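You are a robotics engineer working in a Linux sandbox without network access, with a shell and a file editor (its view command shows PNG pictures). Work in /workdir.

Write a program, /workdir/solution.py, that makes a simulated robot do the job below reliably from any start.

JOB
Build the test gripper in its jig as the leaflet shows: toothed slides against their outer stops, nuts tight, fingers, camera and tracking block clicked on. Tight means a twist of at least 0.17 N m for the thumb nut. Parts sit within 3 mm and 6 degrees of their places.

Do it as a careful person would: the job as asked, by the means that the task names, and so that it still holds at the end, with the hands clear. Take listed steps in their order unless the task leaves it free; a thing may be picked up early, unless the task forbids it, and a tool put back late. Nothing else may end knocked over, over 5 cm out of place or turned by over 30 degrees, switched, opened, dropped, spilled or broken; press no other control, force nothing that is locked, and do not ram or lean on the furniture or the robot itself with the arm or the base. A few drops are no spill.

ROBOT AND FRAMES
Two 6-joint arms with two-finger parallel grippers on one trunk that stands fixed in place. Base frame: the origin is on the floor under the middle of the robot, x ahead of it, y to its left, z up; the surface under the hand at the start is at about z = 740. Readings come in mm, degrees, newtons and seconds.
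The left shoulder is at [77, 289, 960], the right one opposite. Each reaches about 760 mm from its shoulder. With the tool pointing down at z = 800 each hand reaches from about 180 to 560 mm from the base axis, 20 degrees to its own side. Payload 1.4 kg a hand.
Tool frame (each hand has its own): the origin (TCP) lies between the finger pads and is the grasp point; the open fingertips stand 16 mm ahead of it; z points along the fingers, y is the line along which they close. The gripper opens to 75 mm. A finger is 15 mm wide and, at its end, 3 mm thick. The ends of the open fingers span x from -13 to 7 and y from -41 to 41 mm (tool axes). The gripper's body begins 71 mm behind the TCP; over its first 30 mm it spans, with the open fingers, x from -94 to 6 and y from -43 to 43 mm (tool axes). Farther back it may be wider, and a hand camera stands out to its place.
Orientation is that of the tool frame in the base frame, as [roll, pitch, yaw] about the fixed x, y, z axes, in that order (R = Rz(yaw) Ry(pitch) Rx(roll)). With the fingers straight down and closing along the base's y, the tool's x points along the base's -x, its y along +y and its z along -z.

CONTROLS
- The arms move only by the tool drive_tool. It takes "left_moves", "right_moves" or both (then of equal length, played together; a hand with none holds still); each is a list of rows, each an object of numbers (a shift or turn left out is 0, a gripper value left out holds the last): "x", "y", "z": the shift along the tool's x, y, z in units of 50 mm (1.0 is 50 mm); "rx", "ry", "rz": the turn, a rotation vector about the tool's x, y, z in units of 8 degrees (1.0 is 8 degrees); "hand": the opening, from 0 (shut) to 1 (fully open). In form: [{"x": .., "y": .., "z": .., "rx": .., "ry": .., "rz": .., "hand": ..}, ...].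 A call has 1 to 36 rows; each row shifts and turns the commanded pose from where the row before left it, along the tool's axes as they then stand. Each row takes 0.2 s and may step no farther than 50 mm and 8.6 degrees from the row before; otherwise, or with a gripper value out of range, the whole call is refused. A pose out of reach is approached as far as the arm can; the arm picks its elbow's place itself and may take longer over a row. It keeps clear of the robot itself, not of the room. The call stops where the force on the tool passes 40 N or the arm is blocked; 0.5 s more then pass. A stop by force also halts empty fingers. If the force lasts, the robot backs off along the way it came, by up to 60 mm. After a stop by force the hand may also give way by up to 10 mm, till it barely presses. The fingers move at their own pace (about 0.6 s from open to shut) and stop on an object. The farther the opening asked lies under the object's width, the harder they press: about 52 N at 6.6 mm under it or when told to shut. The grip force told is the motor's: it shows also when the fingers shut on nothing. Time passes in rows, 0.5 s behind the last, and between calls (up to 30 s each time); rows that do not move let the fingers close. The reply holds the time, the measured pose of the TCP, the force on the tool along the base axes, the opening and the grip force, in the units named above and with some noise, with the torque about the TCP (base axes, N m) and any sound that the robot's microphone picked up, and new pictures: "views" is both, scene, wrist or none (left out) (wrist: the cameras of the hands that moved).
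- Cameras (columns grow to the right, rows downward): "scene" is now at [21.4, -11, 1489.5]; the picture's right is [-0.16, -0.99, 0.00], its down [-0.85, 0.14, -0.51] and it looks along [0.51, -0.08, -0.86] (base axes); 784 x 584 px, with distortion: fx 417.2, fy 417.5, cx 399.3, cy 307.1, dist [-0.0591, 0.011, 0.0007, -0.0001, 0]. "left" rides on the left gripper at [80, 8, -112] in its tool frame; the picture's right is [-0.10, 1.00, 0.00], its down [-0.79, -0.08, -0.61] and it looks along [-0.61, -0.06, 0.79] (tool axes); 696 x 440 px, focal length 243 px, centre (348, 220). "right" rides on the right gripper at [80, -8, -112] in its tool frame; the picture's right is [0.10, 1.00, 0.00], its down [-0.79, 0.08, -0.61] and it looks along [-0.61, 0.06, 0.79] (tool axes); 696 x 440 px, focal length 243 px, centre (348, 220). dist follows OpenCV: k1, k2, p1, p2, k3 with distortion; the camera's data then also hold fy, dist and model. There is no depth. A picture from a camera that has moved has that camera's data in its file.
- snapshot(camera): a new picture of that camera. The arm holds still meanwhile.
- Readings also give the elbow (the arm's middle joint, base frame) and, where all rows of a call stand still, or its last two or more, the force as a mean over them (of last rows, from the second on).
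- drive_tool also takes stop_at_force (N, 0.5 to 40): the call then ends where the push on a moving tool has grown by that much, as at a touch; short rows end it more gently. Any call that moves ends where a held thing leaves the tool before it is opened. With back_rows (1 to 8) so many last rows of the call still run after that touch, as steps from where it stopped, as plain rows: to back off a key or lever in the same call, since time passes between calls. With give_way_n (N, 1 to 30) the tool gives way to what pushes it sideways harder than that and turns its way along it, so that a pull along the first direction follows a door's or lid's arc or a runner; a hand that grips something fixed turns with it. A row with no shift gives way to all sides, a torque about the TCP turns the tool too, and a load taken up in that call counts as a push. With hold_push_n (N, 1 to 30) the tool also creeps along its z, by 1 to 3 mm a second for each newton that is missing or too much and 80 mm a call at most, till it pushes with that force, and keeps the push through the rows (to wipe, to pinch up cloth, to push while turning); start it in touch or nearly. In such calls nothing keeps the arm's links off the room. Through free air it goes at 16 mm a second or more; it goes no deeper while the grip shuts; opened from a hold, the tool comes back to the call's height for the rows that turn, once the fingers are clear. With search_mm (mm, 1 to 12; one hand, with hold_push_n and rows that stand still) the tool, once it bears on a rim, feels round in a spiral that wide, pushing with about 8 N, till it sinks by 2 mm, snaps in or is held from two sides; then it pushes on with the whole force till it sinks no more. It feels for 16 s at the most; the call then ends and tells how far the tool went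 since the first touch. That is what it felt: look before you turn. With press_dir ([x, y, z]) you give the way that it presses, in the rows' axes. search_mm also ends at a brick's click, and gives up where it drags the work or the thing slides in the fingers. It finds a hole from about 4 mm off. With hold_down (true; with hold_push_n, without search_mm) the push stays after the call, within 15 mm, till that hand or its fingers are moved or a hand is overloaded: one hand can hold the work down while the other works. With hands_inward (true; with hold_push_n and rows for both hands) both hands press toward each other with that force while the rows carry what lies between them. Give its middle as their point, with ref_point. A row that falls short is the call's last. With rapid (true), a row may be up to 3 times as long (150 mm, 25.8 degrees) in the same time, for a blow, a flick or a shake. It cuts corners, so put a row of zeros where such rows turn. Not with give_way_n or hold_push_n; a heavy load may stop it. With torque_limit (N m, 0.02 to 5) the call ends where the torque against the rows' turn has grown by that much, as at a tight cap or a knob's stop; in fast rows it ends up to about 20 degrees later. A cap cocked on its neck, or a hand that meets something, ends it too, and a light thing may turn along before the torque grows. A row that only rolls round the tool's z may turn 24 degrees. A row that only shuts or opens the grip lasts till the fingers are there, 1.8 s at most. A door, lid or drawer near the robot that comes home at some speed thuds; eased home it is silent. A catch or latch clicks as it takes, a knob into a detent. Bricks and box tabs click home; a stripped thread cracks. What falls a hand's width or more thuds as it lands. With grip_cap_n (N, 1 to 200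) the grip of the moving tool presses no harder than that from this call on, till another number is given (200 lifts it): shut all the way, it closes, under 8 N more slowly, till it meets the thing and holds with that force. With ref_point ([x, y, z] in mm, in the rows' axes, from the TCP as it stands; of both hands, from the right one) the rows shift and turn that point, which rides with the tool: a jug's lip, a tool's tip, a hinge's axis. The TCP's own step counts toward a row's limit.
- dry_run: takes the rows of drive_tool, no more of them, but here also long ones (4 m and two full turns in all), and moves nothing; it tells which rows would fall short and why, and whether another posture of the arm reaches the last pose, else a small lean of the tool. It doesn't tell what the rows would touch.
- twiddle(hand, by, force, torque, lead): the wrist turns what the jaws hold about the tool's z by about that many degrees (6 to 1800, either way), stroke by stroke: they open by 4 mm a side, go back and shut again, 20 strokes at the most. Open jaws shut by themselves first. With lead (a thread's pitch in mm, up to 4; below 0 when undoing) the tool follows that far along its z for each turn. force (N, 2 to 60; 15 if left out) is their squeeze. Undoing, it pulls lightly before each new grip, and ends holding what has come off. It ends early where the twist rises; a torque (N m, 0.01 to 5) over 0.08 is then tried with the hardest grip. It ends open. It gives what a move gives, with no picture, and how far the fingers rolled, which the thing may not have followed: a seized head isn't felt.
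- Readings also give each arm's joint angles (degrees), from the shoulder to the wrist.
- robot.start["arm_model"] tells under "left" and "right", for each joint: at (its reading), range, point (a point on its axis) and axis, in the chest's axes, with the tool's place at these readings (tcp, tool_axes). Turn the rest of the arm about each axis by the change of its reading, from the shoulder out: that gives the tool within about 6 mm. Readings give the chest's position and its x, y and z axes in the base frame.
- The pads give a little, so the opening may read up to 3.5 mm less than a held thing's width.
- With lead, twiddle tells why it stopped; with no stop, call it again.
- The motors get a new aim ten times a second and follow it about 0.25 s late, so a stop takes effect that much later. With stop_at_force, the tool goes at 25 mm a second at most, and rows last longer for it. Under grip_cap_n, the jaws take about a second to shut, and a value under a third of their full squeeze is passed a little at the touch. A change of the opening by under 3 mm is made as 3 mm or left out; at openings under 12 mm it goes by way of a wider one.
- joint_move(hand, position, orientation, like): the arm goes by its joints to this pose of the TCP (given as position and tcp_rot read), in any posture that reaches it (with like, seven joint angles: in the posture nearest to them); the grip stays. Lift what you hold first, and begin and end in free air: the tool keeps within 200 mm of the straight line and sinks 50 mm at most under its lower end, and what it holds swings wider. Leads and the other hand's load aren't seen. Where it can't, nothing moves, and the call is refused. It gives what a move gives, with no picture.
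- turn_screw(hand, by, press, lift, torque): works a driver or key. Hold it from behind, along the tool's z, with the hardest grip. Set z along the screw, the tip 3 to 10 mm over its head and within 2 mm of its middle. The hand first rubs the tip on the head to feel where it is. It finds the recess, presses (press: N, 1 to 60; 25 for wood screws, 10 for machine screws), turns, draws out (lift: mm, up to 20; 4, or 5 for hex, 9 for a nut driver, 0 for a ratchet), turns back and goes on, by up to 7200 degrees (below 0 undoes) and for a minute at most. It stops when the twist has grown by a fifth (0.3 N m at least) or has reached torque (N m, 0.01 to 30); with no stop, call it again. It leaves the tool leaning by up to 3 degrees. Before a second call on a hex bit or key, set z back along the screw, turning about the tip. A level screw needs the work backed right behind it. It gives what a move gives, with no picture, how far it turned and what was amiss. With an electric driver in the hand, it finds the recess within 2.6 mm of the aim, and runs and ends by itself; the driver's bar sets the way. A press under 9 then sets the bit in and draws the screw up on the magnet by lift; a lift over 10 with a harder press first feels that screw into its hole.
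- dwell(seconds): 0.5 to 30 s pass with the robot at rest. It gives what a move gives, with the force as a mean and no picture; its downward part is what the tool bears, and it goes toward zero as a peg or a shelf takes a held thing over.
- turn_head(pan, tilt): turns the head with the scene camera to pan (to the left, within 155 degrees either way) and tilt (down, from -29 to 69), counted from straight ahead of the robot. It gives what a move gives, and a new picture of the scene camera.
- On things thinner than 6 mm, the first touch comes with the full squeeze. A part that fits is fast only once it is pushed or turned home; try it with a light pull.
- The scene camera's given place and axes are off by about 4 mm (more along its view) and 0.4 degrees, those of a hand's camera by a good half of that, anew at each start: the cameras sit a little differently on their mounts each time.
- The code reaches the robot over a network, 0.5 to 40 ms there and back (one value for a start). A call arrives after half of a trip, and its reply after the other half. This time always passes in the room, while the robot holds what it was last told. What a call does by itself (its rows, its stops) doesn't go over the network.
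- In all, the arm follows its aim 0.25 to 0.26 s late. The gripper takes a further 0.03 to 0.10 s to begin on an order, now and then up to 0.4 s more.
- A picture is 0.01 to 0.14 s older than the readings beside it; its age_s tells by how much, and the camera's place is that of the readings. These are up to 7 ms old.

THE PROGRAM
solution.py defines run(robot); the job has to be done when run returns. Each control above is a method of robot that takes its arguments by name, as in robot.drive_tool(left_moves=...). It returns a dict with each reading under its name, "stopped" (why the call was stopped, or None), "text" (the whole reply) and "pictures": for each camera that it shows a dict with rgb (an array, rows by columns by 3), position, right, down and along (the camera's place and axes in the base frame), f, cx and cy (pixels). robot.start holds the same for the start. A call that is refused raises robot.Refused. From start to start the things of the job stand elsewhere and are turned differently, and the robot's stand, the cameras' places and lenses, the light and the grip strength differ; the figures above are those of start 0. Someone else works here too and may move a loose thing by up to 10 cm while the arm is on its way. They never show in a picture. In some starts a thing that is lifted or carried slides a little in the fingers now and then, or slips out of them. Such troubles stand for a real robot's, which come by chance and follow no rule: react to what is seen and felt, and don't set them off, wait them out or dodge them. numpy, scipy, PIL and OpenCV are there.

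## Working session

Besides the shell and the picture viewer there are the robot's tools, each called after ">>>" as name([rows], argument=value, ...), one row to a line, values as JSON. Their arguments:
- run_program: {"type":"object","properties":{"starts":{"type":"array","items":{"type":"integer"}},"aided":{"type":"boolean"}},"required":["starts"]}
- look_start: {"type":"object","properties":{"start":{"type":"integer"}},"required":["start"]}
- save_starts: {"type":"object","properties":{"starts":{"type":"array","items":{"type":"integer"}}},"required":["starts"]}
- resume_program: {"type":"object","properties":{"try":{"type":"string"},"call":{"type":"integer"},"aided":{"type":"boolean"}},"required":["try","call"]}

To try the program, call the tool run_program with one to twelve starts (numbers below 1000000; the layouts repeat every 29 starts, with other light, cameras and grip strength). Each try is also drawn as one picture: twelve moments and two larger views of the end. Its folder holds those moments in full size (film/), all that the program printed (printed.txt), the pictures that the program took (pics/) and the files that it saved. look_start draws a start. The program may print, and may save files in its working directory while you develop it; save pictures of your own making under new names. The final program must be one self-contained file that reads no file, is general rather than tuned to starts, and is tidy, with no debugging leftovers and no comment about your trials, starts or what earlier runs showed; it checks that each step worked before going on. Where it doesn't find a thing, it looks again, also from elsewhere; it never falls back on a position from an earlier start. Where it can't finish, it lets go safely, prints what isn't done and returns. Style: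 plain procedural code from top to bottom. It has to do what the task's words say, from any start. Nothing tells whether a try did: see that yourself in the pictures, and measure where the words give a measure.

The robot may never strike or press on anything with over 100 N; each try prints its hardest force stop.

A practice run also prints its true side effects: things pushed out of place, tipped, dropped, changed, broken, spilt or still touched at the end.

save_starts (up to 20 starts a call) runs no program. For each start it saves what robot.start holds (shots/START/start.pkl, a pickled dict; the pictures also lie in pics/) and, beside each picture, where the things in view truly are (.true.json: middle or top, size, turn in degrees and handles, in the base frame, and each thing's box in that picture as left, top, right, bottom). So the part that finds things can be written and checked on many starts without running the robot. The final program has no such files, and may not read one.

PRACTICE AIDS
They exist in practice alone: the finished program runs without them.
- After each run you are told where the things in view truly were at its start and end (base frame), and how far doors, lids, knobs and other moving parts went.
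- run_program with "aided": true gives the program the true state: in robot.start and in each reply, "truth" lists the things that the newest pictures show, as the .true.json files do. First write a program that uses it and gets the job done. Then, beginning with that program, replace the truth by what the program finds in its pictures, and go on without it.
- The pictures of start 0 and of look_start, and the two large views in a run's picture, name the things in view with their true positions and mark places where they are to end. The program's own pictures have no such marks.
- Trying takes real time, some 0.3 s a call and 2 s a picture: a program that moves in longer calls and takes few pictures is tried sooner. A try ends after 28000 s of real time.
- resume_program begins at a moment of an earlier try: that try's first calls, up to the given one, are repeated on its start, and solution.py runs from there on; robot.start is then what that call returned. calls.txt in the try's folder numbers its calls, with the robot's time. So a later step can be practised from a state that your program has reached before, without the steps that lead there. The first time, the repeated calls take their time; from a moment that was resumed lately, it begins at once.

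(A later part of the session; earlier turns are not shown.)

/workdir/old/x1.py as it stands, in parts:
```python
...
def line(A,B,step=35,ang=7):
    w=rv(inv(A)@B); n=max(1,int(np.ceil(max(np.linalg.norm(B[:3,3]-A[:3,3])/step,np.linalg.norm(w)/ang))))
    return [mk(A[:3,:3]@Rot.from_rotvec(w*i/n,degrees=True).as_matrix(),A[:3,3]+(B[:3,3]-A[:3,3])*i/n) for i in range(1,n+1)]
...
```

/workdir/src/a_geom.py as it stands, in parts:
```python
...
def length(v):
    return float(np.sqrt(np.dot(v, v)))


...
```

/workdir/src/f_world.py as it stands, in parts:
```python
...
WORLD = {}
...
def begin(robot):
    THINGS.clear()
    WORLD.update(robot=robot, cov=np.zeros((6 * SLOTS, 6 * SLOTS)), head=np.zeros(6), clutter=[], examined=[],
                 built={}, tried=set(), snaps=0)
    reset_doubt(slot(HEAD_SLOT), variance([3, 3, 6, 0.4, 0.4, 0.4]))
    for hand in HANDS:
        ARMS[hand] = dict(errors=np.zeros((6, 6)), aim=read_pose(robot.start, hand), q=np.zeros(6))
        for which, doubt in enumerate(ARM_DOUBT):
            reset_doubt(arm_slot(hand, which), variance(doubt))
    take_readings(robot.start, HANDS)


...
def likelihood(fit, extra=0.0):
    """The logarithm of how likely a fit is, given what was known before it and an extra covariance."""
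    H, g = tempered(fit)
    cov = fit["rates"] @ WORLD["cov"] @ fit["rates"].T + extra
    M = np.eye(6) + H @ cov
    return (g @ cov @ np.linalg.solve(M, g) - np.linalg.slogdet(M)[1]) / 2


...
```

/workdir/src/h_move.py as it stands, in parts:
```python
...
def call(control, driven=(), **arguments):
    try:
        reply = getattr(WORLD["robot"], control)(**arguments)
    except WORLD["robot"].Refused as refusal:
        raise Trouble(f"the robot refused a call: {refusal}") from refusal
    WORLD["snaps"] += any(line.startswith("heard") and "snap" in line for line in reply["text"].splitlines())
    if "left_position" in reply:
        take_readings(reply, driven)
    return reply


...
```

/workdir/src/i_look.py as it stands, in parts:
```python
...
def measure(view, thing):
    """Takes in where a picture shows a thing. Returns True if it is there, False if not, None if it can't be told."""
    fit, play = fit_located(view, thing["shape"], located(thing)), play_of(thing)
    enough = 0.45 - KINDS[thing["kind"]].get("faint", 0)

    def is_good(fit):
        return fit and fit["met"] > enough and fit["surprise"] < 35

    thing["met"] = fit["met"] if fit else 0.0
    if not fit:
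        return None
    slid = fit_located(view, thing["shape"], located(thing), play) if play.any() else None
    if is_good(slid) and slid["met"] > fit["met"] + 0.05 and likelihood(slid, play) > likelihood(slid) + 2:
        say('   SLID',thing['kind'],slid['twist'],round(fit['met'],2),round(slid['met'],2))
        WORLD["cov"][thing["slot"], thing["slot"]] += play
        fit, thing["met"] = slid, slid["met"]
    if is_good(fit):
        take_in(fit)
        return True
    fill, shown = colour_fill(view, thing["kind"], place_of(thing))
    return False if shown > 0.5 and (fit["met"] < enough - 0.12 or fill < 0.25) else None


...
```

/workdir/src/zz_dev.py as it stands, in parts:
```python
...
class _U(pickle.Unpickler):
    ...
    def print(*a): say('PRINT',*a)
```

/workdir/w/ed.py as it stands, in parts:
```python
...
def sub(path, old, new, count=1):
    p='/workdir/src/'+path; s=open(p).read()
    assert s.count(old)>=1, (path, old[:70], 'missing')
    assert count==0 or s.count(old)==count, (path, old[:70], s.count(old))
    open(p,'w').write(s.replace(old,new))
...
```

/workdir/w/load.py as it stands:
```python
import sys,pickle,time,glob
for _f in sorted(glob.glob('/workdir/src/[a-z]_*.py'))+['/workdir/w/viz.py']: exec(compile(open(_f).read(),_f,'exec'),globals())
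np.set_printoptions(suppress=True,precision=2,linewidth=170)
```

```bash
cd /workdir && cp -r src old/src_ctx7 && cat w/ed.py && cd w && python3 - <<'EOF'
from ed import *
sub('h_move','''    WORLD["snaps"] += any(line.startswith("heard") and "snap" in line for line in reply["text"].splitlines())''',
'''    WORLD["snapped"] |= any(line.startswith("heard") and "snap" in line for line in reply["text"].splitlines())''')
sub('f_world','built={}, tried=set(), snaps=0)','built={}, tried=set(), snapped=False)')
sub('i_look','''    if is_good(slid) and slid["met"] > fit["met"] + 0.05 and likelihood(slid, play) > likelihood(slid) + 2:''',
'''    if (is_good(slid) and slid["met"] > fit["met"] + 0.05 + 0.014 * length(slid["twist"])
            and likelihood(slid, play) > likelihood(slid) + 2):''')
EOF
cd /workdir; grep -a -n "guide deck\|dip\|nudged\|pushed\|PRINT" runs/049_start15/out.txt | sed -n 1,70p | cut -c1-200
```

```text
import sys
def sub(path, old, new, count=1):
    p='/workdir/src/'+path; s=open(p).read()
    assert s.count(old)>=1, (path, old[:70], 'missing')
    assert count==0 or s.count(old)==count, (path, old[:70], s.count(old))
    open(p,'w').write(s.replace(old,new))
def block(path, start, end, new):
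    """replace from the line starting with start up to (not including) end"""
    p='/workdir/src/'+path; s=open(p).read()
    assert s.count(start)==1,(path,start,s.count(start))
    i=s.index(start); j=s.index(end,i+1) if end else len(s)
    open(p,'w').write(s[:i]+new+s[j:])
1:[4 t6 r7] PRINT Trouble: the leaflet was not found.
108:[95 t209 r225]   dip [ 0.65 -0.61 17.72  0.04  0.15  0.17]
110:[97 t210 r227]   pushed 0 [ 1.55  0.53 16.27  0.2  -0.23  0.18] [-1.   0.7  3.4]
112:[99 t214 r231]   pushed 6 [ 3.55  0.24 15.5  -0.49 -2.    0.15] [-1.   1.2  3.9]
114:[101 t218 r234]   pushed 8 [ 3.85  0.21 15.48 -0.59 -2.11  0.05] [-0.1  2.1  4.1]
122:[110 t229 r247]   dip [ 0.71  0.42 18.42  0.14  0.02 -0.02]
124:[112 t231 r249]   pushed 0 [ 1.15  0.34 16.85  0.09 -0.31 -0.02] [-2.2  0.5  3.9]
126:[114 t235 r252]   pushed 6 [ 3.17  0.2  16.06 -0.5  -1.75  0.1 ] [-2.4  1.   3. ]
128:[116 t238 r255]   pushed 8 [ 3.79  0.22 16.04 -0.6  -1.92 -0.14] [-3.   1.6  3.4]
132:[121 t244 r262]   dip [ 1.53  0.02 18.44  0.06  0.29 -0.02]
134:[123 t246 r265]   pushed 0 [ 2.4   0.33 17.07  0.08 -0.22 -0.07] [-1.6  1.1  3. ]
136:[125 t250 r269]   pushed 6 [ 4.37  0.23 16.34 -0.34 -1.88 -0.13] [-1.6  0.8  2.3]
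138:[127 t254 r273]   pushed 8 [ 4.84  0.17 16.01 -0.32 -2.56  0.13] [-1.8  0.9  3.2]
142:[132 t259 r279]   dip [-1.43  0.17 17.14  0.07  0.17 -0.06]
144:[134 t261 r282]   pushed 0 [ 1.6   0.25 16.68 -0.15 -0.91 -0.2 ] [-3.3  1.5  3.2]
146:[136 t265 r286]   pushed 6 [ 3.77  0.2  16.28 -0.39 -2.09 -0.12] [-2.3  2.2  3.6]
148:[138 t268 r289]   pushed 8 [ 4.38  0.18 16.07 -0.67 -2.47 -0.05] [-1.7  1.3  2.9]
152:[143 t274 r296]   dip [ 0.1   0.05 18.39  0.17 -0.05  0.06]
154:[145 t276 r298]   pushed 0 [ 1.24  0.33 17.    0.13 -0.34  0.01] [-1.9  1.7  3.8]
156:[147 t279 r302]   pushed 6 [ 3.17  0.17 16.11 -0.51 -2.04  0.07] [-1.3  1.6  3.8]
158:[149 t283 r306]   pushed 8 [ 3.75  0.17 15.98 -0.6  -2.45  0.09] [0.1 1.6 3.4]
162:[154 t289 r311]   dip [ 0.02  0.42 17.79  0.    0.19 -0.11]
164:[156 t290 r313]   pushed 0 [ 1.18  0.39 16.86  0.05 -0.47 -0.12] [-0.7  0.5  3.4]
166:[158 t294 r317]   pushed 6 [ 2.87  0.2  16.37 -0.55 -1.68  0.09] [-2.4  2.1  1.3]
168:[160 t298 r321]   pushed 8 [ 3.51  0.15 16.13 -0.56 -2.39  0.1 ] [-0.7  1.1  4.2]
174:[167 t307 r331]   dip [ 3.58 -0.08 18.2   0.21 -0.03 -0.16]
176:[169 t308 r334]   pushed 0 [ 4.03  0.37 17.43  0.17 -0.6  -0.15] [-1.   0.4  2.2]
178:[171 t312 r337]   pushed 6 [ 4.82  0.2  16.47 -0.42 -2.07 -0.08] [-1.8  0.4  3.2]
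180:[173 t316 r341]   pushed 8 [ 5.08  0.2  16.29 -0.41 -2.29 -0.03] [-5.1  1.   4.1]
186:[180 t324 r350]   dip [-1.86  0.59 18.28 -0.03 -0.19 -0.07]
188:[182 t326 r351]   pushed 0 [-1.1   0.26 16.76 -0.02 -0.36 -0.05] [-1.   1.   2.7]
190:[184 t330 r354]   pushed 6 [ 2.43  0.08 16.16 -0.63 -1.95  0.38] [-1.4  1.6  3.2]
192:[186 t334 r358]   pushed 8 [ 2.92  0.06 15.94 -0.8  -2.33  0.49] [-1.   1.7  3.6]
198:[191 t339 r365]   dip [ 3.63 -0.46 16.96  0.04 -4.57 -0.12]
200:[193 t341 r367]   pushed 0 [ 5.41  1.28 17.83  0.23 -2.08 -0.21] [-3.   0.9  3.9]
202:[195 t345 r371]   pushed 6 [ 6.23  1.01 17.79 -0.3  -2.11 -0.01] [-1.5  0.8  2.8]
204:[197 t349 r376]   pushed 8 [ 6.83  0.66 17.62 -0.75 -2.39 -0.1 ] [0.  0.6 4.3]
216:[206 t361 r388]   dip [ 1.03  1.26 18.3  -0.12 -4.83 -0.27]
218:[208 t362 r390]   pushed 0 [ 4.64  0.65 17.54 -0.23 -2.48 -0.19] [-3.   1.1  2.2]
220:[210 t366 r393]   pushed 6 [ 5.51  0.8  17.81 -0.41 -2.27  0.12] [-0.8  0.5  2. ]
222:[212 t370 r396]   pushed 8 [ 6.49  0.78 17.94 -0.63 -2.29  0.09] [0.2 0.1 2.5]
232:[221 t381 r407]   dip [ 2.13  0.31 18.   -0.28  0.16  0.04]
234:[223 t383 r409]   pushed 0 [ 2.44  0.32 17.56 -0.27 -0.29  0.09] [-1.3  1.2  3.7]
236:[225 t387 r412]   pushed 6 [ 4.26  0.16 16.82 -0.36 -1.86  0.04] [-0.9  0.9  4.1]
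238:[227 t390 r416]   pushed 8 [ 4.64  0.14 16.55 -0.44 -2.34  0.01] [-2.5  1.   2.6]
242:[232 t396 r422]   dip [-0.73 -0.56 17.57  0.11 -0.12 -0.05]
244:[234 t398 r424]   pushed 0 [ 0.78  0.23 17.33  0.24 -0.51 -0.15] [-3.   2.2  3.7]
246:[236 t402 r427]   pushed 6 [ 3.48  0.09 16.67 -0.33 -2.    0.03] [-1.6  1.1  2.9]
248:[238 t405 r431]   pushed 8 [ 4.02  0.17 16.56 -0.27 -2.3  -0.13] [-0.6  1.   5.1]
249:[239 t407 r432] PRINT Trouble: the servo does not go in.
274:[276 t472 r473]   dip [ 0.14  0.08 17.77  0.02  0.16  0.13]
276:[278 t474 r474]   pushed 0 [ 0.41  0.13  9.36 -0.    0.07  0.18] [-0.1  0.  -0.3]
279:[281 t477 r476] PRINT The servo is in place.
296:[300 t507 r496]   dip [-0.02  0.07 20.01  0.52 -0.36  0.03]
298:[302 t508 r497]   pushed 0 [ 0.04 -0.15  2.47  0.27 -0.4  -0.03] [3.1 2.4 1.6]
301:[305 t512 r499] PRINT The driver card is in place.
308:[311 t523 r508] guide deck plan left chain 2 cost 14.2 w 20 38 38 grip [ 0. 38. 15.] tcp [ 0.   43.7   2.13] lean 60 q [ 35.  25. 122.  45. 150. 100.]
320:[328 t558 r529] PRINT Trouble: no way was found to take the guide deck.
327:[333 t568 r540] guide deck plan left chain 2 cost 5.4 w 20 38 38 grip [ 0. 38. 15.] tcp [ 0.   48.85 17.35] lean 20 q [ 30.  29. 109.  46.  70.  91.]
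337:[348 t595 r554] guide deck plan left chain 1 cost 10.7 w 20 38 38 grip [ 0. 38. 15.] tcp [-0.   44.29 20.16] lean 40 q [ 34.  35. 111.   3. 111.  27.]
354:[369 t626 r577]   dip [-0.46 -0.35 31.26 -0.04 -0.08  0.05]
356:[371 t628 r580]   pushed 0 [-0.41 -0.77 12.11 -0.67 -0.09  0.18] [-4.1  2.4  7.2]
358:[373 t632 r584]   pushed 6 [-0.09 -1.13 12.14 -1.37 -0.36  0.38] [-6.8  2.7  8.8]
360:[375 t636 r588]   pushed 8 [-0.14 -0.93 12.32 -1.5  -0.48  0.45] [-5.1  3.2  6.4]
364:[380 t643 r594]   dip [ 0.07 -0.18 31.1  -0.12 -0.12  0.07]
366:[382 t645 r596]   pushed 0 [-0.33 -1.04 12.01 -0.71  0.11  0.17] [-5.   2.1  7.7]
368:[384 t649 r601]   pushed 6 [-0.21 -1.3  12.04 -1.12 -0.13  0.32] [-6.7  2.4  7.9]
370:[386 t654 r605]   pushed 8 [-0.24 -1.21 12.02 -1.1  -0.14  0.37] [-7.1  3.3  8.5]
376:[393 t662 r614]   dip [-0.39  0.56 31.01 -0.11  0.12  0.13]
378:[395 t664 r617]   pushed 0 [-0.76 -1.04 11.96 -0.64  0.19  0.21] [-5.3  1.7  8. ]Traceback (most recent call last):
  File "<stdin>", line 2, in <module>
  File "/workdir/w/ed.py", line 3, in sub
    p='/workdir/src/'+path; s=open(p).read()
                              ~~~~^^^
FileNotFoundError: [Errno 2] No such file or directory: '/workdir/src/h_move'
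```

```bash
cd /workdir && python3 w/v.py 49_15 servo 60 281 305 531 702 && ls runs/049_start15/ | grep -v '^v0' | head -30
```

```text
calls.txt
ck_s0.pkl
ck_s1.pkl
ck_s2.pkl
film
film.png
out.txt
pics
printed.txt
solution.py
v1001.pkl
v1003.pkl
v1005.pkl
v1007.pkl
v1009.pkl
v1011.pkl
v1014.pkl
v1016.pkl
v1018.pkl
v1020.pkl
v1022.pkl
v1024.pkl
v1026.pkl
v1029.pkl
v1031.pkl
v1033.pkl
v1035.pkl
v1037.pkl
v1039.pkl
v1042.pkl
```

View /workdir/w/a.png

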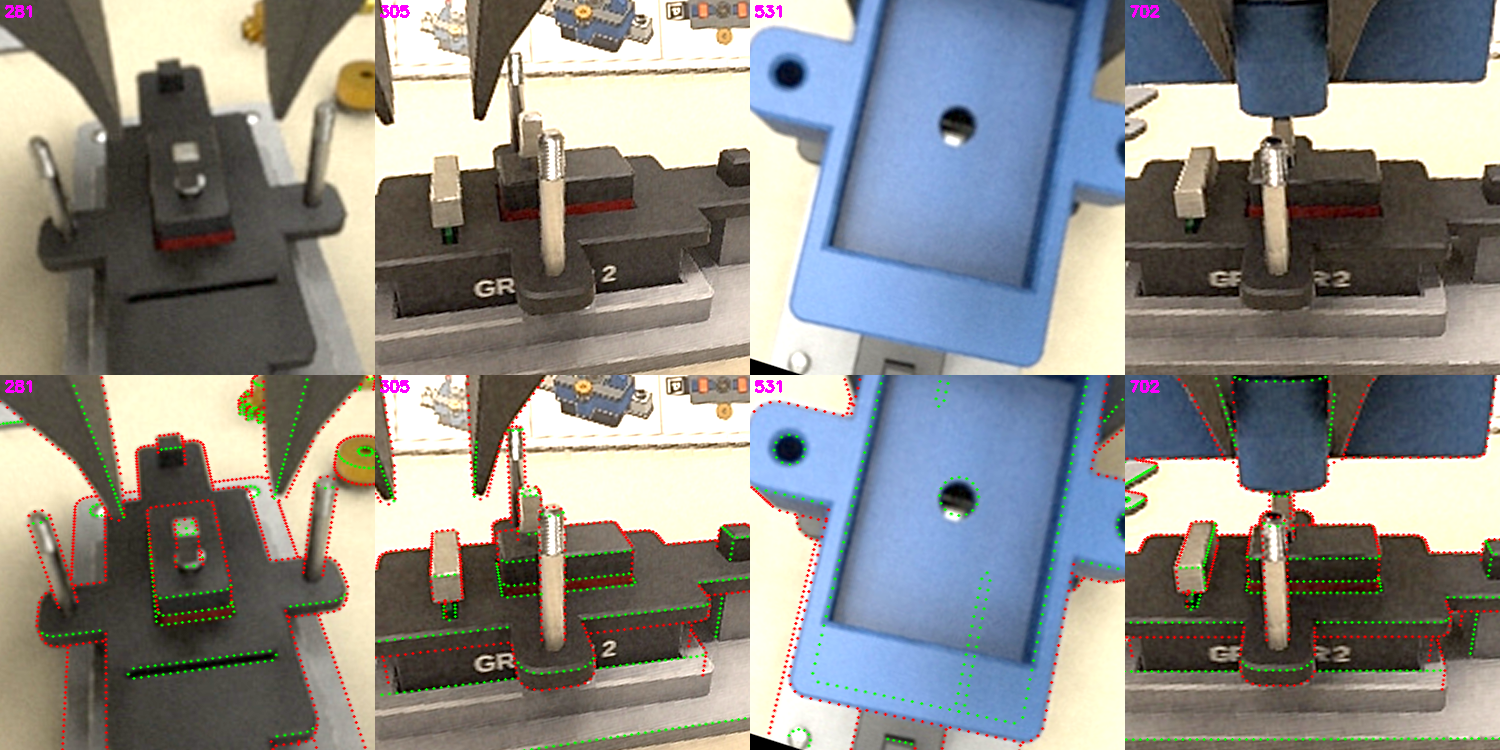

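```bash
cd /workdir; sed -n '/CHECKPOINT s0 /,/t218/p' runs/049_start15/out.txt | cut -c1-220; echo ...; sed -n '249,302p' runs/049_start15/out.txt | cut -c1-200; cat w/v.py
```

```text
[68 t166 r191] CHECKPOINT s0 call 68
[70 t170 r194]   look scene  
[70 t170 r194]   seated? True [ -23.47 -197.15  -10.88   -0.01   -0.05 -143.49]
[70 t170 r194] servo plan left chain 1 cost 15.1 w 22 40 40 grip [10.  0. 26.] tcp [ 8.67  0.   34.03] lean 20 q [ 16.  54.  75.  49.  71. 107.]
[73 t176 r196]   look left hous66 jig46 deck82 serv74 nut74 
[75 t180 r198]   look left hous63 jig46 deck77 serv58 nut71 
[75 t180 r198]   at grasp: miss [0.04 1.17 0.56 0.02 0.26 0.28] lag [ 0.12 -0.48 -0.    0.1  -0.37  0.26]
[76 t181 r199]   width 21.4 22 57.9 [ 0.12 -0.06  0.97  0.04  0.2  -0.1 ]
[78 t183 r201]   look left hous66 jig51 deck77 serv60 nut69 
[78 t183 r201]   in hand True [-0.68 -0.03  1.48 -0.71  0.09 -0.48] [0.39 0.44 0.75 0.67 0.5  0.55]
[81 t191 r207]    SLID servo [  5.97  -0.31  -5.77  -0.4  -11.39  -0.18] 0.45 0.56
[81 t191 r207]    SLID servo [  5.96  -0.3   -5.79  -0.4  -11.38  -0.18] 0.45 0.56
[81 t191 r207]   look left nut59 nut69 cove77 serv56 hous71 jig?35 [3.67, 3.67] 
[84 t194 r210]    SLID servo [ 4.03 -0.12 -5.2  -0.29 -6.2  -0.09] 0.49 0.57
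[84 t194 r210]    SLID servo [ 4.01 -0.12 -5.21 -0.3  -6.18 -0.08] 0.49 0.57
[84 t194 r210]   look left hous69 jig?34 cove68 serv57 nut73 nut66 [3.69, 3.68] 
[87 t197 r213]    SLID servo [-15.32  -0.48   6.85  -0.36  23.16   0.9 ] 0.4 0.52
[87 t197 r213]    SLID servo [-15.33  -0.49   6.91  -0.37  23.2    0.9 ] 0.4 0.52
[87 t197 r213]   look left nut64 nut71 cove64 deck83 serv52 hous68 jig!31 [4.31, 4.33] 
[89 t201 r217]   look left nut60 pini60 nut68 cove78 deck90 serv47 hous71 jig?39 [5.07, 5.12] 
[89 t201 r217]   hover [0. 0.] [-1.18  1.72 28.63  0.63 -0.1  -0.18] [-0.2  -0.27  0.02  0.46 -0.15 -0.23]
[91 t204 r219]    SLID servo [ 0.04  0.17  4.47 -0.09 -0.2   0.11] 0.48 0.62
[91 t204 r220]    SLID servo [ 0.05  0.17  4.48 -0.08 -0.23  0.11] 0.48 0.62
[91 t204 r220]   look left hous73 jig?41 deck90 cove81 serv62 pini52 nut67 nut59 [5.29, 5.25] 
[91 t204 r220]   hover [0. 0.] [-1.13  0.13 29.21 -0.02  0.05  0.05] [-0.2  -0.13  0.06  0.36  0.   -0.29]
[93 t207 r223]   look left hous73 jig?41 deck89 cove82 serv61 pini58 nut67 nut59 [5.34, 5.32] 
[93 t207 r223]   hover [0. 0.] [ 0.88  0.03 27.77  0.24  0.03  0.15] [-0.15 -0.28  0.35  0.   -0.03 -0.18]
[95 t209 r224]   look left hous72 jig?36 deck86 cove81 serv51 nut70 nut64 [4.61, 4.6] 
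[95 t209 r225]   dip [ 0.65 -0.61 17.72  0.04  0.15  0.17]
[97 t210 r227]   look left nut65 nut70 cove83 deck84 serv52 hous73 jig?42 [4.66, 4.69] 
[97 t210 r227]   pushed 0 [ 1.55  0.53 16.27  0.2  -0.23  0.18] [-1.   0.7  3.4]
[99 t214 r231]   look left nut69 pini56 nut68 cove83 deck84 serv46 hous75 jig!33 [5.08, 5.14] 
[99 t214 r231]   pushed 6 [ 3.55  0.24 15.5  -0.49 -2.    0.15] [-1.   1.2  3.9]
[101 t218 r234]   look left hous73 jig?38 deck83 cove82 serv47 pini55 nut70 nut66 [5.15, 5.14] 
...
[239 t407 r432] PRINT Trouble: the servo does not go in.
[244 t419 r440]    SLID servo [ 1.25 -0.03 -0.95 -0.02 -2.03 -0.09] 0.54 0.62
[244 t419 r440]   look left hous63 jig49 slid62 serv62 came51 pini58 nut47 nut67 
[247 t422 r442]   look left nut62 nut69 slid66 pini57 came56 serv64 hous57 jig46 [4.66, 4.77] 
[251 t428 r445]   look left hous67 jig57 slid63 serv56 came53 pini57 nut61 nut68 
[253 t434 r448]   look scene  
[255 t436 r449]   look left deck80 
[255 t436 r451]   recognise [376. 410. 750.] 8141 [1 3] -> None 1.5
[257 t441 r453]   look left  
[259 t446 r455]   look left hous60 jig62 deck86 cove70 nut68 
[259 t446 r456]   search seat (0.4856856390207682, (0.9753086419753086, 0.54), array([ 1.97, -5.07, -7.95, -1.75, -1.6 , -1.58]))
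[259 t446 r456]   seated? None [  71.82 -202.29  -13.31    0.49    0.22  149.97]
[259 t446 r456] servo plan left chain 1 cost 25.7 w 22 40 40 grip [10.  0. 26.] tcp [ 5.85 -0.   33.  ] lean 20 q [ 25.  58.  60.  57.  72. -63.]
[262 t451 r458]   look left hous62 jig63 rack46 slid71 serv67 pini59 nut72 
[264 t454 r459]   look left hous62 jig63 rack54 slid74 serv67 pini59 nut73 nut69 
[264 t454 r459]   at grasp: miss [ 0.56  0.22  0.23 -0.06 -0.02  0.11] lag [ 0.08 -0.48  0.08  0.17 -0.38  0.24]
[265 t456 r460]   width 21.4 22 57.8 [-0.07  0.37  1.26 -0.16 -0.11  0.08]
[267 t457 r461]   look left hous59 jig66 rack48 slid72 serv63 pini61 nut72 nut73 
[267 t457 r461]   in hand True [ 0.03 -0.02  1.55 -0.08  0.    0.43] [0.44 0.27 0.44 0.36 0.4  0.58]
[270 t465 r467]   look left hous61 jig?40 rack67 serv57 nut73 nut75 [3.74, 3.73] 
[272 t468 r469]   look left nut74 nut72 serv54 hous61 jig?38 rack69 [3.67, 3.68] 
[272 t468 r469]   hover [0. 0.] [ 0.72  1.96 29.7   0.55 -0.09  0.1 ] [-0.12 -0.33  0.36 -0.   -0.24 -0.12]
[274 t471 r471]   look left nut74 nut78 serv55 hous61 jig?39 rack71 [3.76, 3.78] 
[274 t471 r471]   hover [0. 0.] [-0.44  0.59 28.13  0.16 -0.14  0.17] [-0.18 -0.49  0.51 -0.16 -0.3  -0.08]
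[276 t472 r473]   look left nut75 nut81 serv56 hous61 jig?39 rack68 [3.78, 3.79] 
[276 t472 r473]   dip [ 0.14  0.08 17.77  0.02  0.16  0.13]
[278 t474 r474]   look left hous62 jig?40 rack62 serv50 nut78 nut77 [3.69, 3.69] 
[278 t474 r474]   pushed 0 [ 0.41  0.13  9.36 -0.    0.07  0.18] [-0.1  0.  -0.3]
[281 t477 r476]   look left hous66 jig?39 rack65 serv46 nut74 nut73 [3.64, 3.63] 
[281 t477 r476]   seated? True [ 0.66 -0.32 -0.15 -0.35 -0.46  0.29]
[281 t477 r476] PRINT The servo is in place.
[281 t477 r476] CHECKPOINT s1 call 281
[283 t482 r479]   look scene  
[283 t482 r479]   seated? True [221.03  69.6   -4.77  -0.42  -2.77  -0.04]
[283 t482 r479] driver card plan right chain 1 cost 28.1 w 8 26 20 grip [ 0.  0. 31.] tcp [-0.   -8.22 38.46] lean 40 q [ 48.  66.  51.  36. 117.  41.]
[286 t488 r481]   look right hous78 jig51 rack69 fing71 fing81 card79 
[288 t491 r483]   look right hous68 jig58 rack69 fing72 fing78 card84 
[288 t491 r483]   at grasp: miss [ 1.64 -1.49 -0.9   0.01  0.57 -0.05] lag [ 0.08 -0.44  0.33  0.18  0.12  0.18]
[290 t495 r485]   look right hous69 jig58 rack67 fing72 fing81 card88 
[290 t495 r485]   at grasp: miss [ 0.37  0.37 -0.29  0.19  0.21  0.02] lag [ 0.18 -0.37  0.27  0.33  0.27  0.29]
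[291 t497 r485]   width 7.0 8 57.7 [-1.97  0.05 -0.05 -0.12 -0.1  -0.15]
[293 t498 r487]   look right hous80 jig64 rack67 fing73 fing80 card70 
[293 t498 r487]   in hand True [ 0.68 -0.84 -1.2   0.27 -1.05 -0.21] [0.28 0.7  0.48 1.   0.47 0.46]
[296 t503 r490]   look right hous74 jig65 rack61 deck93 cove85 serv74 card78 
[298 t506 r494]   look right hous73 jig66 rack66 deck92 cove86 serv74 card72 
[298 t506 r494]   hover [0. 0.] [-0.54  0.52 28.31  0.35 -0.3   0.05] [-0.18 -0.32 -0.35  0.53 -0.35 -0.18]
[300 t507 r496]   look right hous72 jig69 rack67 deck94 cove85 serv72 card71 
[300 t507 r496]   dip [-0.02  0.07 20.01  0.52 -0.36  0.03]
[302 t508 r497]   look right hous67 jig69 rack72 deck94 cove85 serv72 card62 
[302 t508 r497]   pushed 0 [ 0.04 -0.15  2.47  0.27 -0.4  -0.03] [3.1 2.4 1.6]
[305 t512 r499]   look right hous74 jig69 rack66 deck90 cove87 serv71 card87 
[305 t512 r499]   seated? True [ 0.   -0.12  0.31  0.28 -0.28  0.22]
[305 t512 r499] PRINT The driver card is in place.
[305 t512 r499] CHECKPOINT s2 call 305
"""v.py RUN kind half n1 n2 ... : zoomed views (raw on top, overlay below); RUN may be 20 or 20_0"""
exec(open('/workdir/w/load.py').read())
def run_dir(run):
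    a=str(run).split('_'); return sorted(glob.glob(f'/workdir/runs/{int(a[0]):03d}_start'+(a[1] if len(a)>1 else '*')))[0]
def load_view(run,n):
    d=pickle.load(open(f'{run_dir(run)}/v{int(n):04d}.pkl','rb'))
    rgb=cv2.imdecode(d['png'],1)
    v=dict(rgb=rgb,smooth=cv2.GaussianBlur(rgb.astype(np.float32),(0,0),0.6),f=d['f'],centre=d['centre'],told=d['told'],fields={},camera=d['camera'])
    back=inverse(d['C']); S=[(KINDS[k]['shape'],T) for k,T in d['things']]; names=[k for k,T in d['things']]
    for h,(T,o) in d['hands'].items():
        for b,U in hand_shapes(T,o)[:3]: S.append((b,back@U)); names.append('hand')
    return v,S,names,d
if __name__=='__main__':
    run,kind,half=sys.argv[1],sys.argv[2],float(sys.argv[3]); top=[];bot=[]; ns=[a for a in sys.argv[4:] if a!='raw']
    px=min(520,1500//len(ns))
    for n in ns:
        v,S,names,d=load_view(run,n)
        items=[(b,T,[p for j,p in enumerate(S) if j!=i]) for i,(b,T) in enumerate(S) if names[i] not in('table','leaflet')]
        if kind=='tcp': c=(inverse(d['C'])@d['hands'][d['camera']][0]@shift(z=12))[:3,3]
        else: c=min([apply(T,b['centre']) for (b,T),k in zip(S,names) if k==kind],key=length)
        top.append(draw(v,items,c,half,px,dots=False)); bot.append(draw(v,items,c,half,px))
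    grid(top+([] if 'raw' in sys.argv else bot),len(ns),'a',ns+ns)
```

```bash
cd /workdir; sed -n '303,345p' runs/049_start15/out.txt | cut -c1-200; grep -a "deck" runs/049_start15/out.txt | head -12 | cut -c1-200; cat src/g_find.py
```

```text
[307 t518 r502]   look scene rack?44 
[309 t520 r503]   look left  
[309 t520 r505]   recognise [380. 411. 750.] 8346 [1 3] -> None 1.7
[311 t523 r507]   look left  
[311 t523 r507]   seated? None [ 180.17   88.59  -10.    118.55 -135.32   -0.05]
[311 t523 r508] guide deck plan left chain 2 cost 14.2 w 20 38 38 grip [ 0. 38. 15.] tcp [ 0.   43.7   2.13] lean 60 q [ 35.  25. 122.  45. 150. 100.]
[314 t532 r511]   look left hous65 jig46 deck84 cove68 serv46 card77 
[316 t536 r513]   look left deck80 cove79 card71 hous66 serv56 jig?44 [3.95, 3.96] 
[316 t536 r513]   at grasp: miss [-1.38 -0.05  0.58 -0.15 -0.09  0.  ] lag [ 0.11 -0.5   0.13 -0.12 -0.42  0.29]
[318 t540 r515]   look left hous66 jig?43 deck81 cove78 serv55 card71 [3.94, 3.94] 
[318 t540 r515]   at grasp: miss [ 0.05 -0.69 -0.05  0.29  0.09  0.21] lag [ 0.1  -0.42  0.    0.14 -0.48  0.23]
[319 t542 r516]   width 19.6 20 57.5 [ 0.14 -0.37  0.7   0.1   0.1  -0.01]
[321 t544 r518]   look left hous68 jig47 deck86 cove71 serv58 card74 
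[321 t544 r518]   in hand True [ 0.53  0.27 -0.57 -0.24  0.27  0.8 ] [0.25 0.25 0.38 0.34 0.31 0.24]
[324 t552 r525]   look left deck74 hous62 jig?36 [1.72, 1.72] 
[328 t558 r529]   look left deck!12 hous63 jig?42 [1.17, 1.17] GONE ['deck']
[328 t558 r529]   set down False [-0.44  1.11  0.25  0.13 -0.02 -0.23]
[328 t558 r529] PRINT Trouble: no way was found to take the guide deck.
[331 t565 r531]   look scene rack?43 
[333 t568 r533]   look left hous61 jig62 
[333 t568 r535]   recognise [367. 422. 750.] 7903 [1 3] -> None 1.3
[333 t568 r536]   recognise [357. 257. 750.] 5559 [2] -> ('deck', array([-0.45,  0.89, -0.  ])) 1.0
[333 t568 r538]   recognise [258. 455. 750.] 394 [1] -> None 2.5
[333 t568 r538]   seated? None [167.69 167.21  10.87  66.34  62.85  26.64]
[333 t568 r540] guide deck plan left chain 2 cost 5.4 w 20 38 38 grip [ 0. 38. 15.] tcp [ 0.   48.85 17.35] lean 20 q [ 30.  29. 109.  46.  70.  91.]
[336 t578 r543]   look left hous61 jig61 deck77 
[338 t581 r544]   look left hous61 jig67 deck78 
[338 t581 r544]   at grasp: miss [ 0.59  0.57  0.2  -0.11  0.16  0.24] lag [-0.15 -0.29 -0.23  0.44  0.31 -0.27]
[339 t582 r545]   width 19.6 20 57.7 [ 0.35 -0.18  0.73  0.14  0.23 -0.21]
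[341 t584 r547]   look left hous60 jig65 deck81 
[341 t584 r547]   in hand True [-0.15  0.44  1.53 -0.61  0.1  -0.15] [0.25 0.52 0.28 0.29 0.29 0.36]
[344 t589 r551]   look left hous62 jig53 rack57 deck79 slid64 serv?44 nut68 nut68 [4.98, 4.95] 
[348 t595 r554]   look left hous62 jig?41 rack61 deck80 slid65 serv39 [3.54, 3.47] 
[348 t595 r554]   set down True [-0.81  0.82  0.31  0.43 -0.23  0.08]
[348 t595 r554] guide deck plan left chain 1 cost 10.7 w 20 38 38 grip [ 0. 38. 15.] tcp [-0.   44.29 20.16] lean 40 q [ 34.  35. 111.   3. 111.  27.]
[351 t598 r556]   look left hous71 jig49 deck63 serv47 
[353 t602 r558]   look left hous65 jig46 rack48 deck65 slid63 serv46 nut67 
[353 t602 r558]   at grasp: miss [-2.1   0.39 -0.71  0.02  0.16  0.02] lag [-0.14 -0.46  0.11  0.15  0.39 -0.17]
[355 t606 r559]   look left hous66 jig48 rack49 deck66 slid64 serv48 nut65 
[355 t606 r559]   at grasp: miss [-0.31 -0.21 -0.04 -0.11  0.21  0.05] lag [-0.13 -0.28 -0.1   0.36  0.33 -0.35]
[356 t608 r560]   width 19.6 20 57.7 [ 0.02  0.28 -0.11 -0.04  0.02 -0.12]
[358 t609 r562]   look left hous72 jig48 rack52 deck60 slid62 serv53 card80 nut76 
[358 t609 r562]   in hand True [-0.05 -0.01 -0.04 -0.41  0.11 -0.1 ] [0.22 0.44 0.31 0.29 0.27 0.33]
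[41 t103 r95]   recognise [413. 255. 750.] 7244 [2] -> ('deck', array([-0.,  0., -1.])) 2.9
[43 t109 r99]   look left hous68 jig66 deck85 
[51 t127 r130]   look left hous67 jig66 deck85 
[53 t131 r140]   look left deck79 
[68 t166 r191] deck [419.4 256.2 752.2] -8.0 [ 0.  0. -1.]
[73 t176 r196]   look left hous66 jig46 deck82 serv74 nut74 
[75 t180 r198]   look left hous63 jig46 deck77 serv58 nut71 
[78 t183 r201]   look left hous66 jig51 deck77 serv60 nut69 
[87 t197 r213]   look left nut64 nut71 cove64 deck83 serv52 hous68 jig!31 [4.31, 4.33] 
[89 t201 r217]   look left nut60 pini60 nut68 cove78 deck90 serv47 hous71 jig?39 [5.07, 5.12] 
[91 t204 r220]   look left hous73 jig?41 deck90 cove81 serv62 pini52 nut67 nut59 [5.29, 5.25] 
[93 t207 r223]   look left hous73 jig?41 deck89 cove82 serv61 pini58 nut67 nut59 [5.34, 5.32] 
# ---------------------------------------------------------------------------
# Finding things: what differs from the table's colour is matched against the parts' shapes
# ---------------------------------------------------------------------------

LYING = [3, 3, 0.3, 0.4, 0.4, 7]  # how well a thing is placed by its outline alone, and what the table leaves open
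PROPPED = [3, 3, 4, 7, 7, 7]


def on_level(view, pixels, z):
    """Where the sight lines through pixels meet a level."""
    camera = camera_located(view)[0]
    flat = (np.asarray(pixels, float) - view["centre"]) / view["f"]
    rays = np.concatenate([flat, np.ones(flat.shape[:-1] + (1,))], -1) @ camera[:3, :3].T
    return camera[:3, 3] + rays * (z - camera[2, 3]) / np.minimum(rays[..., 2:], -0.05)


def mask_of(view, shapes, grow=0):
    mask = silhouette(view, seen_from(camera_located(view)[0], shapes))
    kernel = cv2.getStructuringElement(cv2.MORPH_ELLIPSE, (2 * abs(grow) + 1,) * 2)
    return (cv2.dilate if grow > 0 else cv2.erode)(mask, kernel) > 0


def colours(view):
    """Each pixel's colour as against the table round it; HIDDEN where an arm may be."""
    if "colours" not in view:
        logs = np.log(cv2.GaussianBlur(view["rgb"].astype(np.float32), (0, 0), 0.9) + 4)
        tints = np.dstack([logs[..., 0] - logs[..., 1], logs[..., 2] - logs[..., 1], logs.mean(2)])
        arms = [pair for hand in HANDS for pair in arm_shapes(hand)[bool(held_by(hand)):]
                if hand != view["camera"] or pair[0] is not CAMERA_CASE]
        covered = mask_of(view, arms, 3)
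        view["table"] = mask_of(view, [(thing["shape"], thing["pose"]) for thing in things_of("table")], -3)
        bare = view["table"] & ~covered & ~mask_of(view, fixed_shapes())
        tints -= np.median(tints[bare] if bare.sum() > 500 else tints[~covered], axis=0)
        bare = (bare & (np.hypot(tints[..., 0], tints[..., 1]) < 0.06) & (tints[..., 2] > -0.9)).astype(np.float32)
        tints -= cv2.blur(tints * bare[..., None], (81, 81)) / (cv2.blur(bare, (81, 81))[..., None] + 0.02)
        red, blue, light = np.moveaxis(tints, 2, 0)
        grey = (blue > 0.075) | (light < -1.0) | (light > 0.25)
        if view["camera"] == "scene":
            grey |= np.abs(light - cv2.medianBlur(np.ascontiguousarray(light), 5)) > 0.08
        view["colours"] = np.select([covered, red > np.where(blue < -0.2, 0.36, 0.2), (red < -0.2) & (blue > 0.3),
                                     red < -0.28, blue < -0.2, grey],
                                    [HIDDEN, ORANGE, BLUE, GREEN, YELLOW, GREY], PLAIN).astype(np.uint8)
    return view["colours"]


def fixed_shapes():
    return [(thing["shape"], place_of(thing)) for thing in THINGS if thing["kind"] in ("jig", "housing", "leaflet")]


def having(labels, wanted):
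    return np.isin(np.arange(HIDDEN + 1), wanted)[labels]


def unexplained(view):
    """The colours of a picture, with all that known things account for marked as HIDDEN."""
    labels = colours(view).copy()
    for thing in THINGS:
        if thing["kind"] != "table":
            own = having(labels, [GREY] + KINDS[thing["kind"]]["colours"]) | (thing["kind"] == "leaflet")
            labels[own & mask_of(view, [(thing["shape"], place_of(thing))], 3)] = HIDDEN
    return labels


def strays(view):
    """The patches on the table that no known thing accounts for, largest first."""
    labels = unexplained(view)
    odd = (labels != PLAIN) & (labels != HIDDEN) & view["table"]
    odd = cv2.morphologyEx(odd.astype(np.uint8), cv2.MORPH_OPEN, np.ones((3, 3), np.uint8))
    count, parts, _, middles = cv2.connectedComponentsWithStats(cv2.dilate(odd, np.ones((3, 3), np.uint8)))
    eye, patches = camera_located(view)[0], []
    for i in range(1, count):
        pixels = np.argwhere((parts == i) & (odd > 0))
        place = on_level(view, middles[i], TABLE + 10)
        depth = (place - eye[:3, 3]) @ eye[:3, 2]
        area = len(pixels) * (depth / view["f"]) ** 2 * depth / length(place - eye[:3, 3])
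        if area > 110:
            shares = np.bincount(labels[tuple(pixels.T)], minlength=HIDDEN) / len(pixels)
            patches.append(dict(place=place, area=area, pixels=pixels[:, ::-1], colours=np.flatnonzero(shares > 0.2)))
    return sorted(patches, key=lambda patch: -patch["area"])


def colour_fill(view, kind, T):
    """The share of a thing's unhidden outline that has its colours, and the share that is unhidden."""
    body = KINDS[kind]["shape"]
    seen = inverse(camera_located(view)[0]) @ T
    pixels = np.argwhere(silhouette(view, [(body, seen)]))
    if len(pixels) < 8:
        return 0.0, 0.0
    pixels = pixels[thinned(len(pixels), 300)]
    rays = unit(np.c_[(pixels[:, ::-1] - view["centre"]) / view["f"], np.ones(len(pixels))])
    labels = colours(view)[tuple(pixels.T)]
    front = rays * (length(apply(seen, body["centre"])) - 0.3 * body["reach"])
    shown = (labels != HIDDEN) & ~hidden(front, blockers(view, (body, T)), 0.0)
    inside = in_picture(view, project(view, apply(seen, body["hull"]))).mean()
    return having(labels[shown], KINDS[kind]["colours"]).sum() / max(shown.sum(), 1), shown.mean() * inside


def tone_error(view, kind, T):
    """How badly the light and dark spots of a part fit the picture, from 0 to 1; the pose is in the camera's frame."""
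    marks = KINDS[kind].get("tones", np.zeros((0, 7)))
    points, normals = apply(T, marks[:, :3]), marks[:, 3:6] @ T[:3, :3].T
    shown = (dot(normals, unit(points)) < -0.3) & in_picture(view, project(view, points))
    shown &= ~hidden(points + 0.7 * normals, blockers(view) + [(KINDS[kind]["shape"], T)], -0.2)
    tone, normals = marks[shown, 6], normals[shown]
    if not tone.any():
        return 0.1
    light = sample(view["smooth"], project(view, points[shown])).mean(-1)
    weights = np.exp(6 * normals @ normals.T) * tone
    return np.abs(np.clip((light * weights.sum(1) / (weights @ light) - 0.45) / 0.4, 0, 1) - tone).mean()


def outline_matches(view, labels, kind, place, turns, span):
    """Slides a kind's outline over the picture within span of a place, at each turn: a list of (score, pose)."""
    body, back = KINDS[kind]["shape"], inverse(camera_located(view)[0])
    seen = apply(back, place)
    per_mm = view["f"] / seen[2] * length(seen) / seen[2]
    zoom = min(1.0, 28 / (body["reach"] * per_mm))
    half, slack = int(1.15 * body["reach"] * per_mm * zoom) + 3, int(span * per_mm * zoom) + 1
    worth = having(labels, KINDS[kind]["colours"]) - np.float32(0.8) * (labels == PLAIN)
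    pixel = project(view, seen)
    window = cv2.warpAffine(cv2.blur(worth, (round(1 / zoom),) * 2), np.c_[zoom * np.eye(2), half + slack - zoom * pixel],
                            (2 * (half + slack) + 1,) * 2)
    matches = []
    for turn in turns:
        T = shift(*place[:2] - apply(turn, body["centre"])[:2], TABLE) @ turn
        middle = apply(T, body["centre"])
        small = dict(f=view["f"] * zoom, centre=half + zoom * (view["centre"] - project(view, apply(back, middle))))
        outline = silhouette(small, [(body, back @ T)], (2 * half + 1,) * 2).astype(np.float32)
        _, score, _, at = cv2.minMaxLoc(cv2.matchTemplate(window, outline, cv2.TM_CCORR))
        matches.append((score / zoom ** 2, T, middle, pixel + (np.array(at) - slack) / zoom))
    scores, poses, middles, pixels = (np.array(column) for column in zip(*matches))
    poses[:, :3, 3] += on_level(view, pixels, middles[:, 2:]) - middles
    return [(scores[i], poses[i]) for i in np.argsort(-scores)]


def fit_guess(view, kind, T, spread):
    """Fits a part that is not yet known to a picture, from a guess of its pose; None if it does not show."""
    guess = dict(shape=KINDS[kind]["shape"], pose=T, parent=None)
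    fit = fit_located(view, guess["shape"], (T, located(None)[1]), doubt_about(guess, np.eye(4), spread))
    if fit:
        fit.update(kind=kind, place=camera_located(view)[0] @ fit["pose"])
    return fit


def overlap(view, labels, patch, kind, T):
    """How well a part's outline and a patch cover each other, from 0 to 1."""
    outline = mask_of(view, [(KINDS[kind]["shape"], T)])
    own = having(labels, KINDS[kind]["colours"])
    left_out = (own & ~outline)[patch["pixels"][:, 1], patch["pixels"][:, 0]].sum()
    return (own & outline).sum() / max(1, ((own | (labels == PLAIN)) & outline).sum() + left_out)


def guesses_for(view, labels, patch):
    """The kinds and poses whose outlines fit a patch about equally well."""
    guesses = []
    for kind, data in KINDS.items():
        if "grips" in data and set(data["colours"]) & set(patch["colours"]):
            for rest in resting_poses(kind):
                turns = rz(np.arange(0, 360 / data["turns"] if abs(rest[2, 2]) > 0.99 else 360, 10.0)) @ rest
                found = outline_matches(view, labels, kind, patch["place"], turns, 8 + 0.3 * np.sqrt(patch["area"]))
                for _ in range(4):
                    guesses += [(score, kind, T) for score, T in found[:1]]
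                    found = [(score, T) for score, T in found if gap(T, guesses[-1][2])[1] > 25]
    best = max([score for score, _, _ in guesses], default=0)
    return [(kind, T) for score, kind, T in guesses if score > 0.8 * best > 0]


def recognise(view, patch):
    """Adds the part that best explains a patch to the known things; None if no part does."""
    labels, fits = unexplained(view), []
    for kind, T in guesses_for(view, labels, patch):
        beside = clearance([(KINDS[kind]["shape"], T)], thing_shapes(*things_of("table")), 5) < 3
        spread = PROPPED if beside else LYING
        fit = fit_guess(view, kind, T, spread)
        if fit:
            fit.update(spread=spread, overlap=overlap(view, labels, patch, kind, fit["place"]))
            fit["merit"] += fit["overlap"] - 1.5 * tone_error(view, kind, fit["pose"]) + 0.03 * (T[2, 2] > 0.99)
            fits.append(fit)
    longest = max([fit["length"] for fit in fits], default=0)
    best = max(fits, key=lambda fit: fit["merit"] - (fit["met"] - 0.3) * (1 - fit["length"] / longest) / 2, default=None)
    if best and best["overlap"] > 0.6 and best["met"] > 0.5 and best["merit"] > 1.1:
        thing = add_thing(best["kind"], best["place"], np.multiply(best["spread"], [3, 3, 1, 1, 1, 2]))
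        if best["spread"] is LYING:
            thing["pose"] = lying_flat(thing)
        return thing
    return None


def lying_flat(thing):
    """A part's pose if it lay level on the table, in the way of lying that it is nearest to."""
    T, body = place_of(thing), thing["shape"]
    ups = np.array([rest[2] for rest in resting_poses(thing["kind"])])[:, :3] @ alike(thing["kind"])[:, :3, :3]
    up = max(ups.reshape(-1, 3) @ T[:3, :3].T, key=lambda up: up[2])
    T = about(apply(T, body["centre"]), turn_onto(up, UP)) @ T
    return shift(z=TABLE - apply(T, body["hull"])[:, 2].min()) @ T


def find_fixture(view, kind, span):
    """Adds a thing that stands roughly square to the robot, where its outline and edges fit best."""
    labels, turns = unexplained(view), rz(np.arange(-120, -59, 4.0))
    matches = [outline_matches(view, labels, kind, patch["place"], turns, span)[0]
               for patch in strays(view) if patch["area"] > 2000]
    if not matches:
        raise Trouble(f"the {kind} was not found")
    place = apply(max(matches, key=lambda match: match[0])[1], KINDS[kind]["shape"]["centre"])
    return add_thing(kind, outline_matches(view, labels, kind, place, turns, 20)[0][1], [8, 8, 0.05, 0.05, 0.05, 4])
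```

```bash
cd /workdir; ls runs/049_start15/ | grep 'v03[0-6]' | tr '\n' ' '; python3 w/v.py 49_15 tcp 110 314 319 324 328 336 ; ls shots | tr '\n' ' '; python3 - <<'EOF'
import json
d=json.load(open('/workdir/shots/15/pics/000_scene.true.json')) if __import__('os').path.exists('/workdir/shots/15/pics/000_scene.true.json') else None
print(json.dumps(d)[:1500] if d else __import__('os').listdir('/workdir/shots/15'))
EOF
```

```text
v0300.pkl v0302.pkl v0305.pkl v0307.pkl v0309.pkl v0311.pkl v0314.pkl v0316.pkl v0318.pkl v0321.pkl v0324.pkl v0328.pkl v0331.pkl v0333.pkl v0336.pkl v0338.pkl v0341.pkl v0344.pkl v0348.pkl v0351.pkl v0353.pkl v0355.pkl v0358.pkl v0361.pkl v0363.pkl v0365.pkl v0367.pkl v0369.pkl 0 1 10 11 12 13 14 15 16 17 18 19 2 20 21 22 23 24 25 26 27 28 3 4 5 6 7 8 9 {"time_s": 0.0, "things": [{"name": "servo motor", "centre": [291.0, 112.0, 766.0], "size": [40.0, 22.0, 53.0], "yaw": 127.0, "tilt": 0, "foot_top_z": [740.0, 793.0], "box": [330, 350, 352, 374]}, {"name": "driver card", "centre": [565.0, -114.0, 762.0], "size": [8.0, 40.0, 35.0], "yaw": -90.0, "tilt": 3, "foot_top_z": [745.0, 780.0], "box": [430, 250, 434, 266]}, {"name": "guide deck", "centre": [406.0, 259.0, 752.0], "size": [100.0, 96.0, 25.0], "yaw": 173.0, "tilt": 0, "foot_top_z": [740.0, 765.0], "box": [261, 302, 304, 342]}, {"name": "brass pinion", "centre": [439.0, -74.0, 749.0], "size": [28.0, 28.0, 19.0], "yaw": 38.0, "tilt": 0, "foot_top_z": [740.0, 759.0], "box": [414, 300, 425, 310]}, {"name": "toothed slide", "centre": [384.0, -112.0, 753.0], "size": [58.0, 28.0, 26.0], "yaw": -99.0, "tilt": 0, "foot_top_z": [740.0, 766.0], "box": [424, 316, 449, 331]}, {"name": "toothed slide", "centre": [389.0, -330.0, 753.0], "size": [58.0, 28.0, 26.0], "yaw": -7.0, "tilt": 0, "foot_top_z":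 [740.0, 766.0], "box": [519, 305, 533, 331]}, {"name": "slotted cover", "centre": [630.0, 200.0, 748.0], "size": [100.0, 96.0, 16.0], "yaw": -22.0, "tilt": 0, "foot_top_z": [740.0, 756.0], "box": [300, 232, 331, 247]}, {"name": "rubber fingertip", "centre": [569.0, -344.0, 749.0], "size": [14.0, 22.0, 19.0], "yaw": -32.0, "tilt": 0, "foot_top_z": [740.0, 759.0], "box": [511, 253, 522, 263]}, {"name": "rubber fingertip", "centre": [466.0, -192.0, 749.0], "size": [14.0, 22.0, 19.0], "yaw": -Traceback (most recent call last):
  File "/workdir/w/v.py", line 17, in <module>
    v,S,names,d=load_view(run,n)
                ~~~~~~~~~^^^^^^^
  File "/workdir/w/v.py", line 6, in load_view
    d=pickle.load(open(f'{run_dir(run)}/v{int(n):04d}.pkl','rb'))
                  ~~~~^^^^^^^^^^^^^^^^^^^^^^^^^^^^^^^^^^^^^^^^^^
FileNotFoundError: [Errno 2] No such file or directory: '/workdir/runs/049_start15/v0319.pkl'
```

```bash
cd /workdir; python3 w/v.py 49_15 deck 75 41 43 53 316 && cp w/a.png w/b.png; python3 w/v.py 49_15 deck 75 333 348 351 531; python3 - <<'EOF'
import json,collections
c=collections.defaultdict(collections.Counter)
for k in range(29):
    d=json.load(open(f'/workdir/shots/{k}/pics/000_scene.true.json'))
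    for t in d['things']:
        c[t['name']][t.get('tilt')]+=1
for k,v in c.items(): print(k,dict(v))
EOF
```

```text
servo motor {0: 29}
driver card {3: 29}
guide deck {0: 29}
brass pinion {0: 29}
toothed slide {0: 58}
slotted cover {0: 29}
rubber fingertip {0: 58}
thumb nut {0: 58}
gripper finger {90: 51, 98: 1, 99: 1, 96: 1, 0: 1, 83: 1, 95: 1, 84: 1}
wrist camera {90: 29}
tracking block {0: 29}
tennis ball {0: 12}
gripper housing {0: 17}Traceback (most recent call last):
  File "/workdir/w/v.py", line 20, in <module>
    else: c=min([apply(T,b['centre']) for (b,T),k in zip(S,names) if k==kind],key=length)
            ~~~^^^^^^^^^^^^^^^^^^^^^^^^^^^^^^^^^^^^^^^^^^^^^^^^^^^^^^^^^^^^^^^^^^^^^^^^^^
ValueError: min() iterable argument is empty
Traceback (most recent call last):
  File "/workdir/w/v.py", line 20, in <module>
    else: c=min([apply(T,b['centre']) for (b,T),k in zip(S,names) if k==kind],key=length)
            ~~~^^^^^^^^^^^^^^^^^^^^^^^^^^^^^^^^^^^^^^^^^^^^^^^^^^^^^^^^^^^^^^^^^^^^^^^^^^
ValueError: min() iterable argument is empty
```

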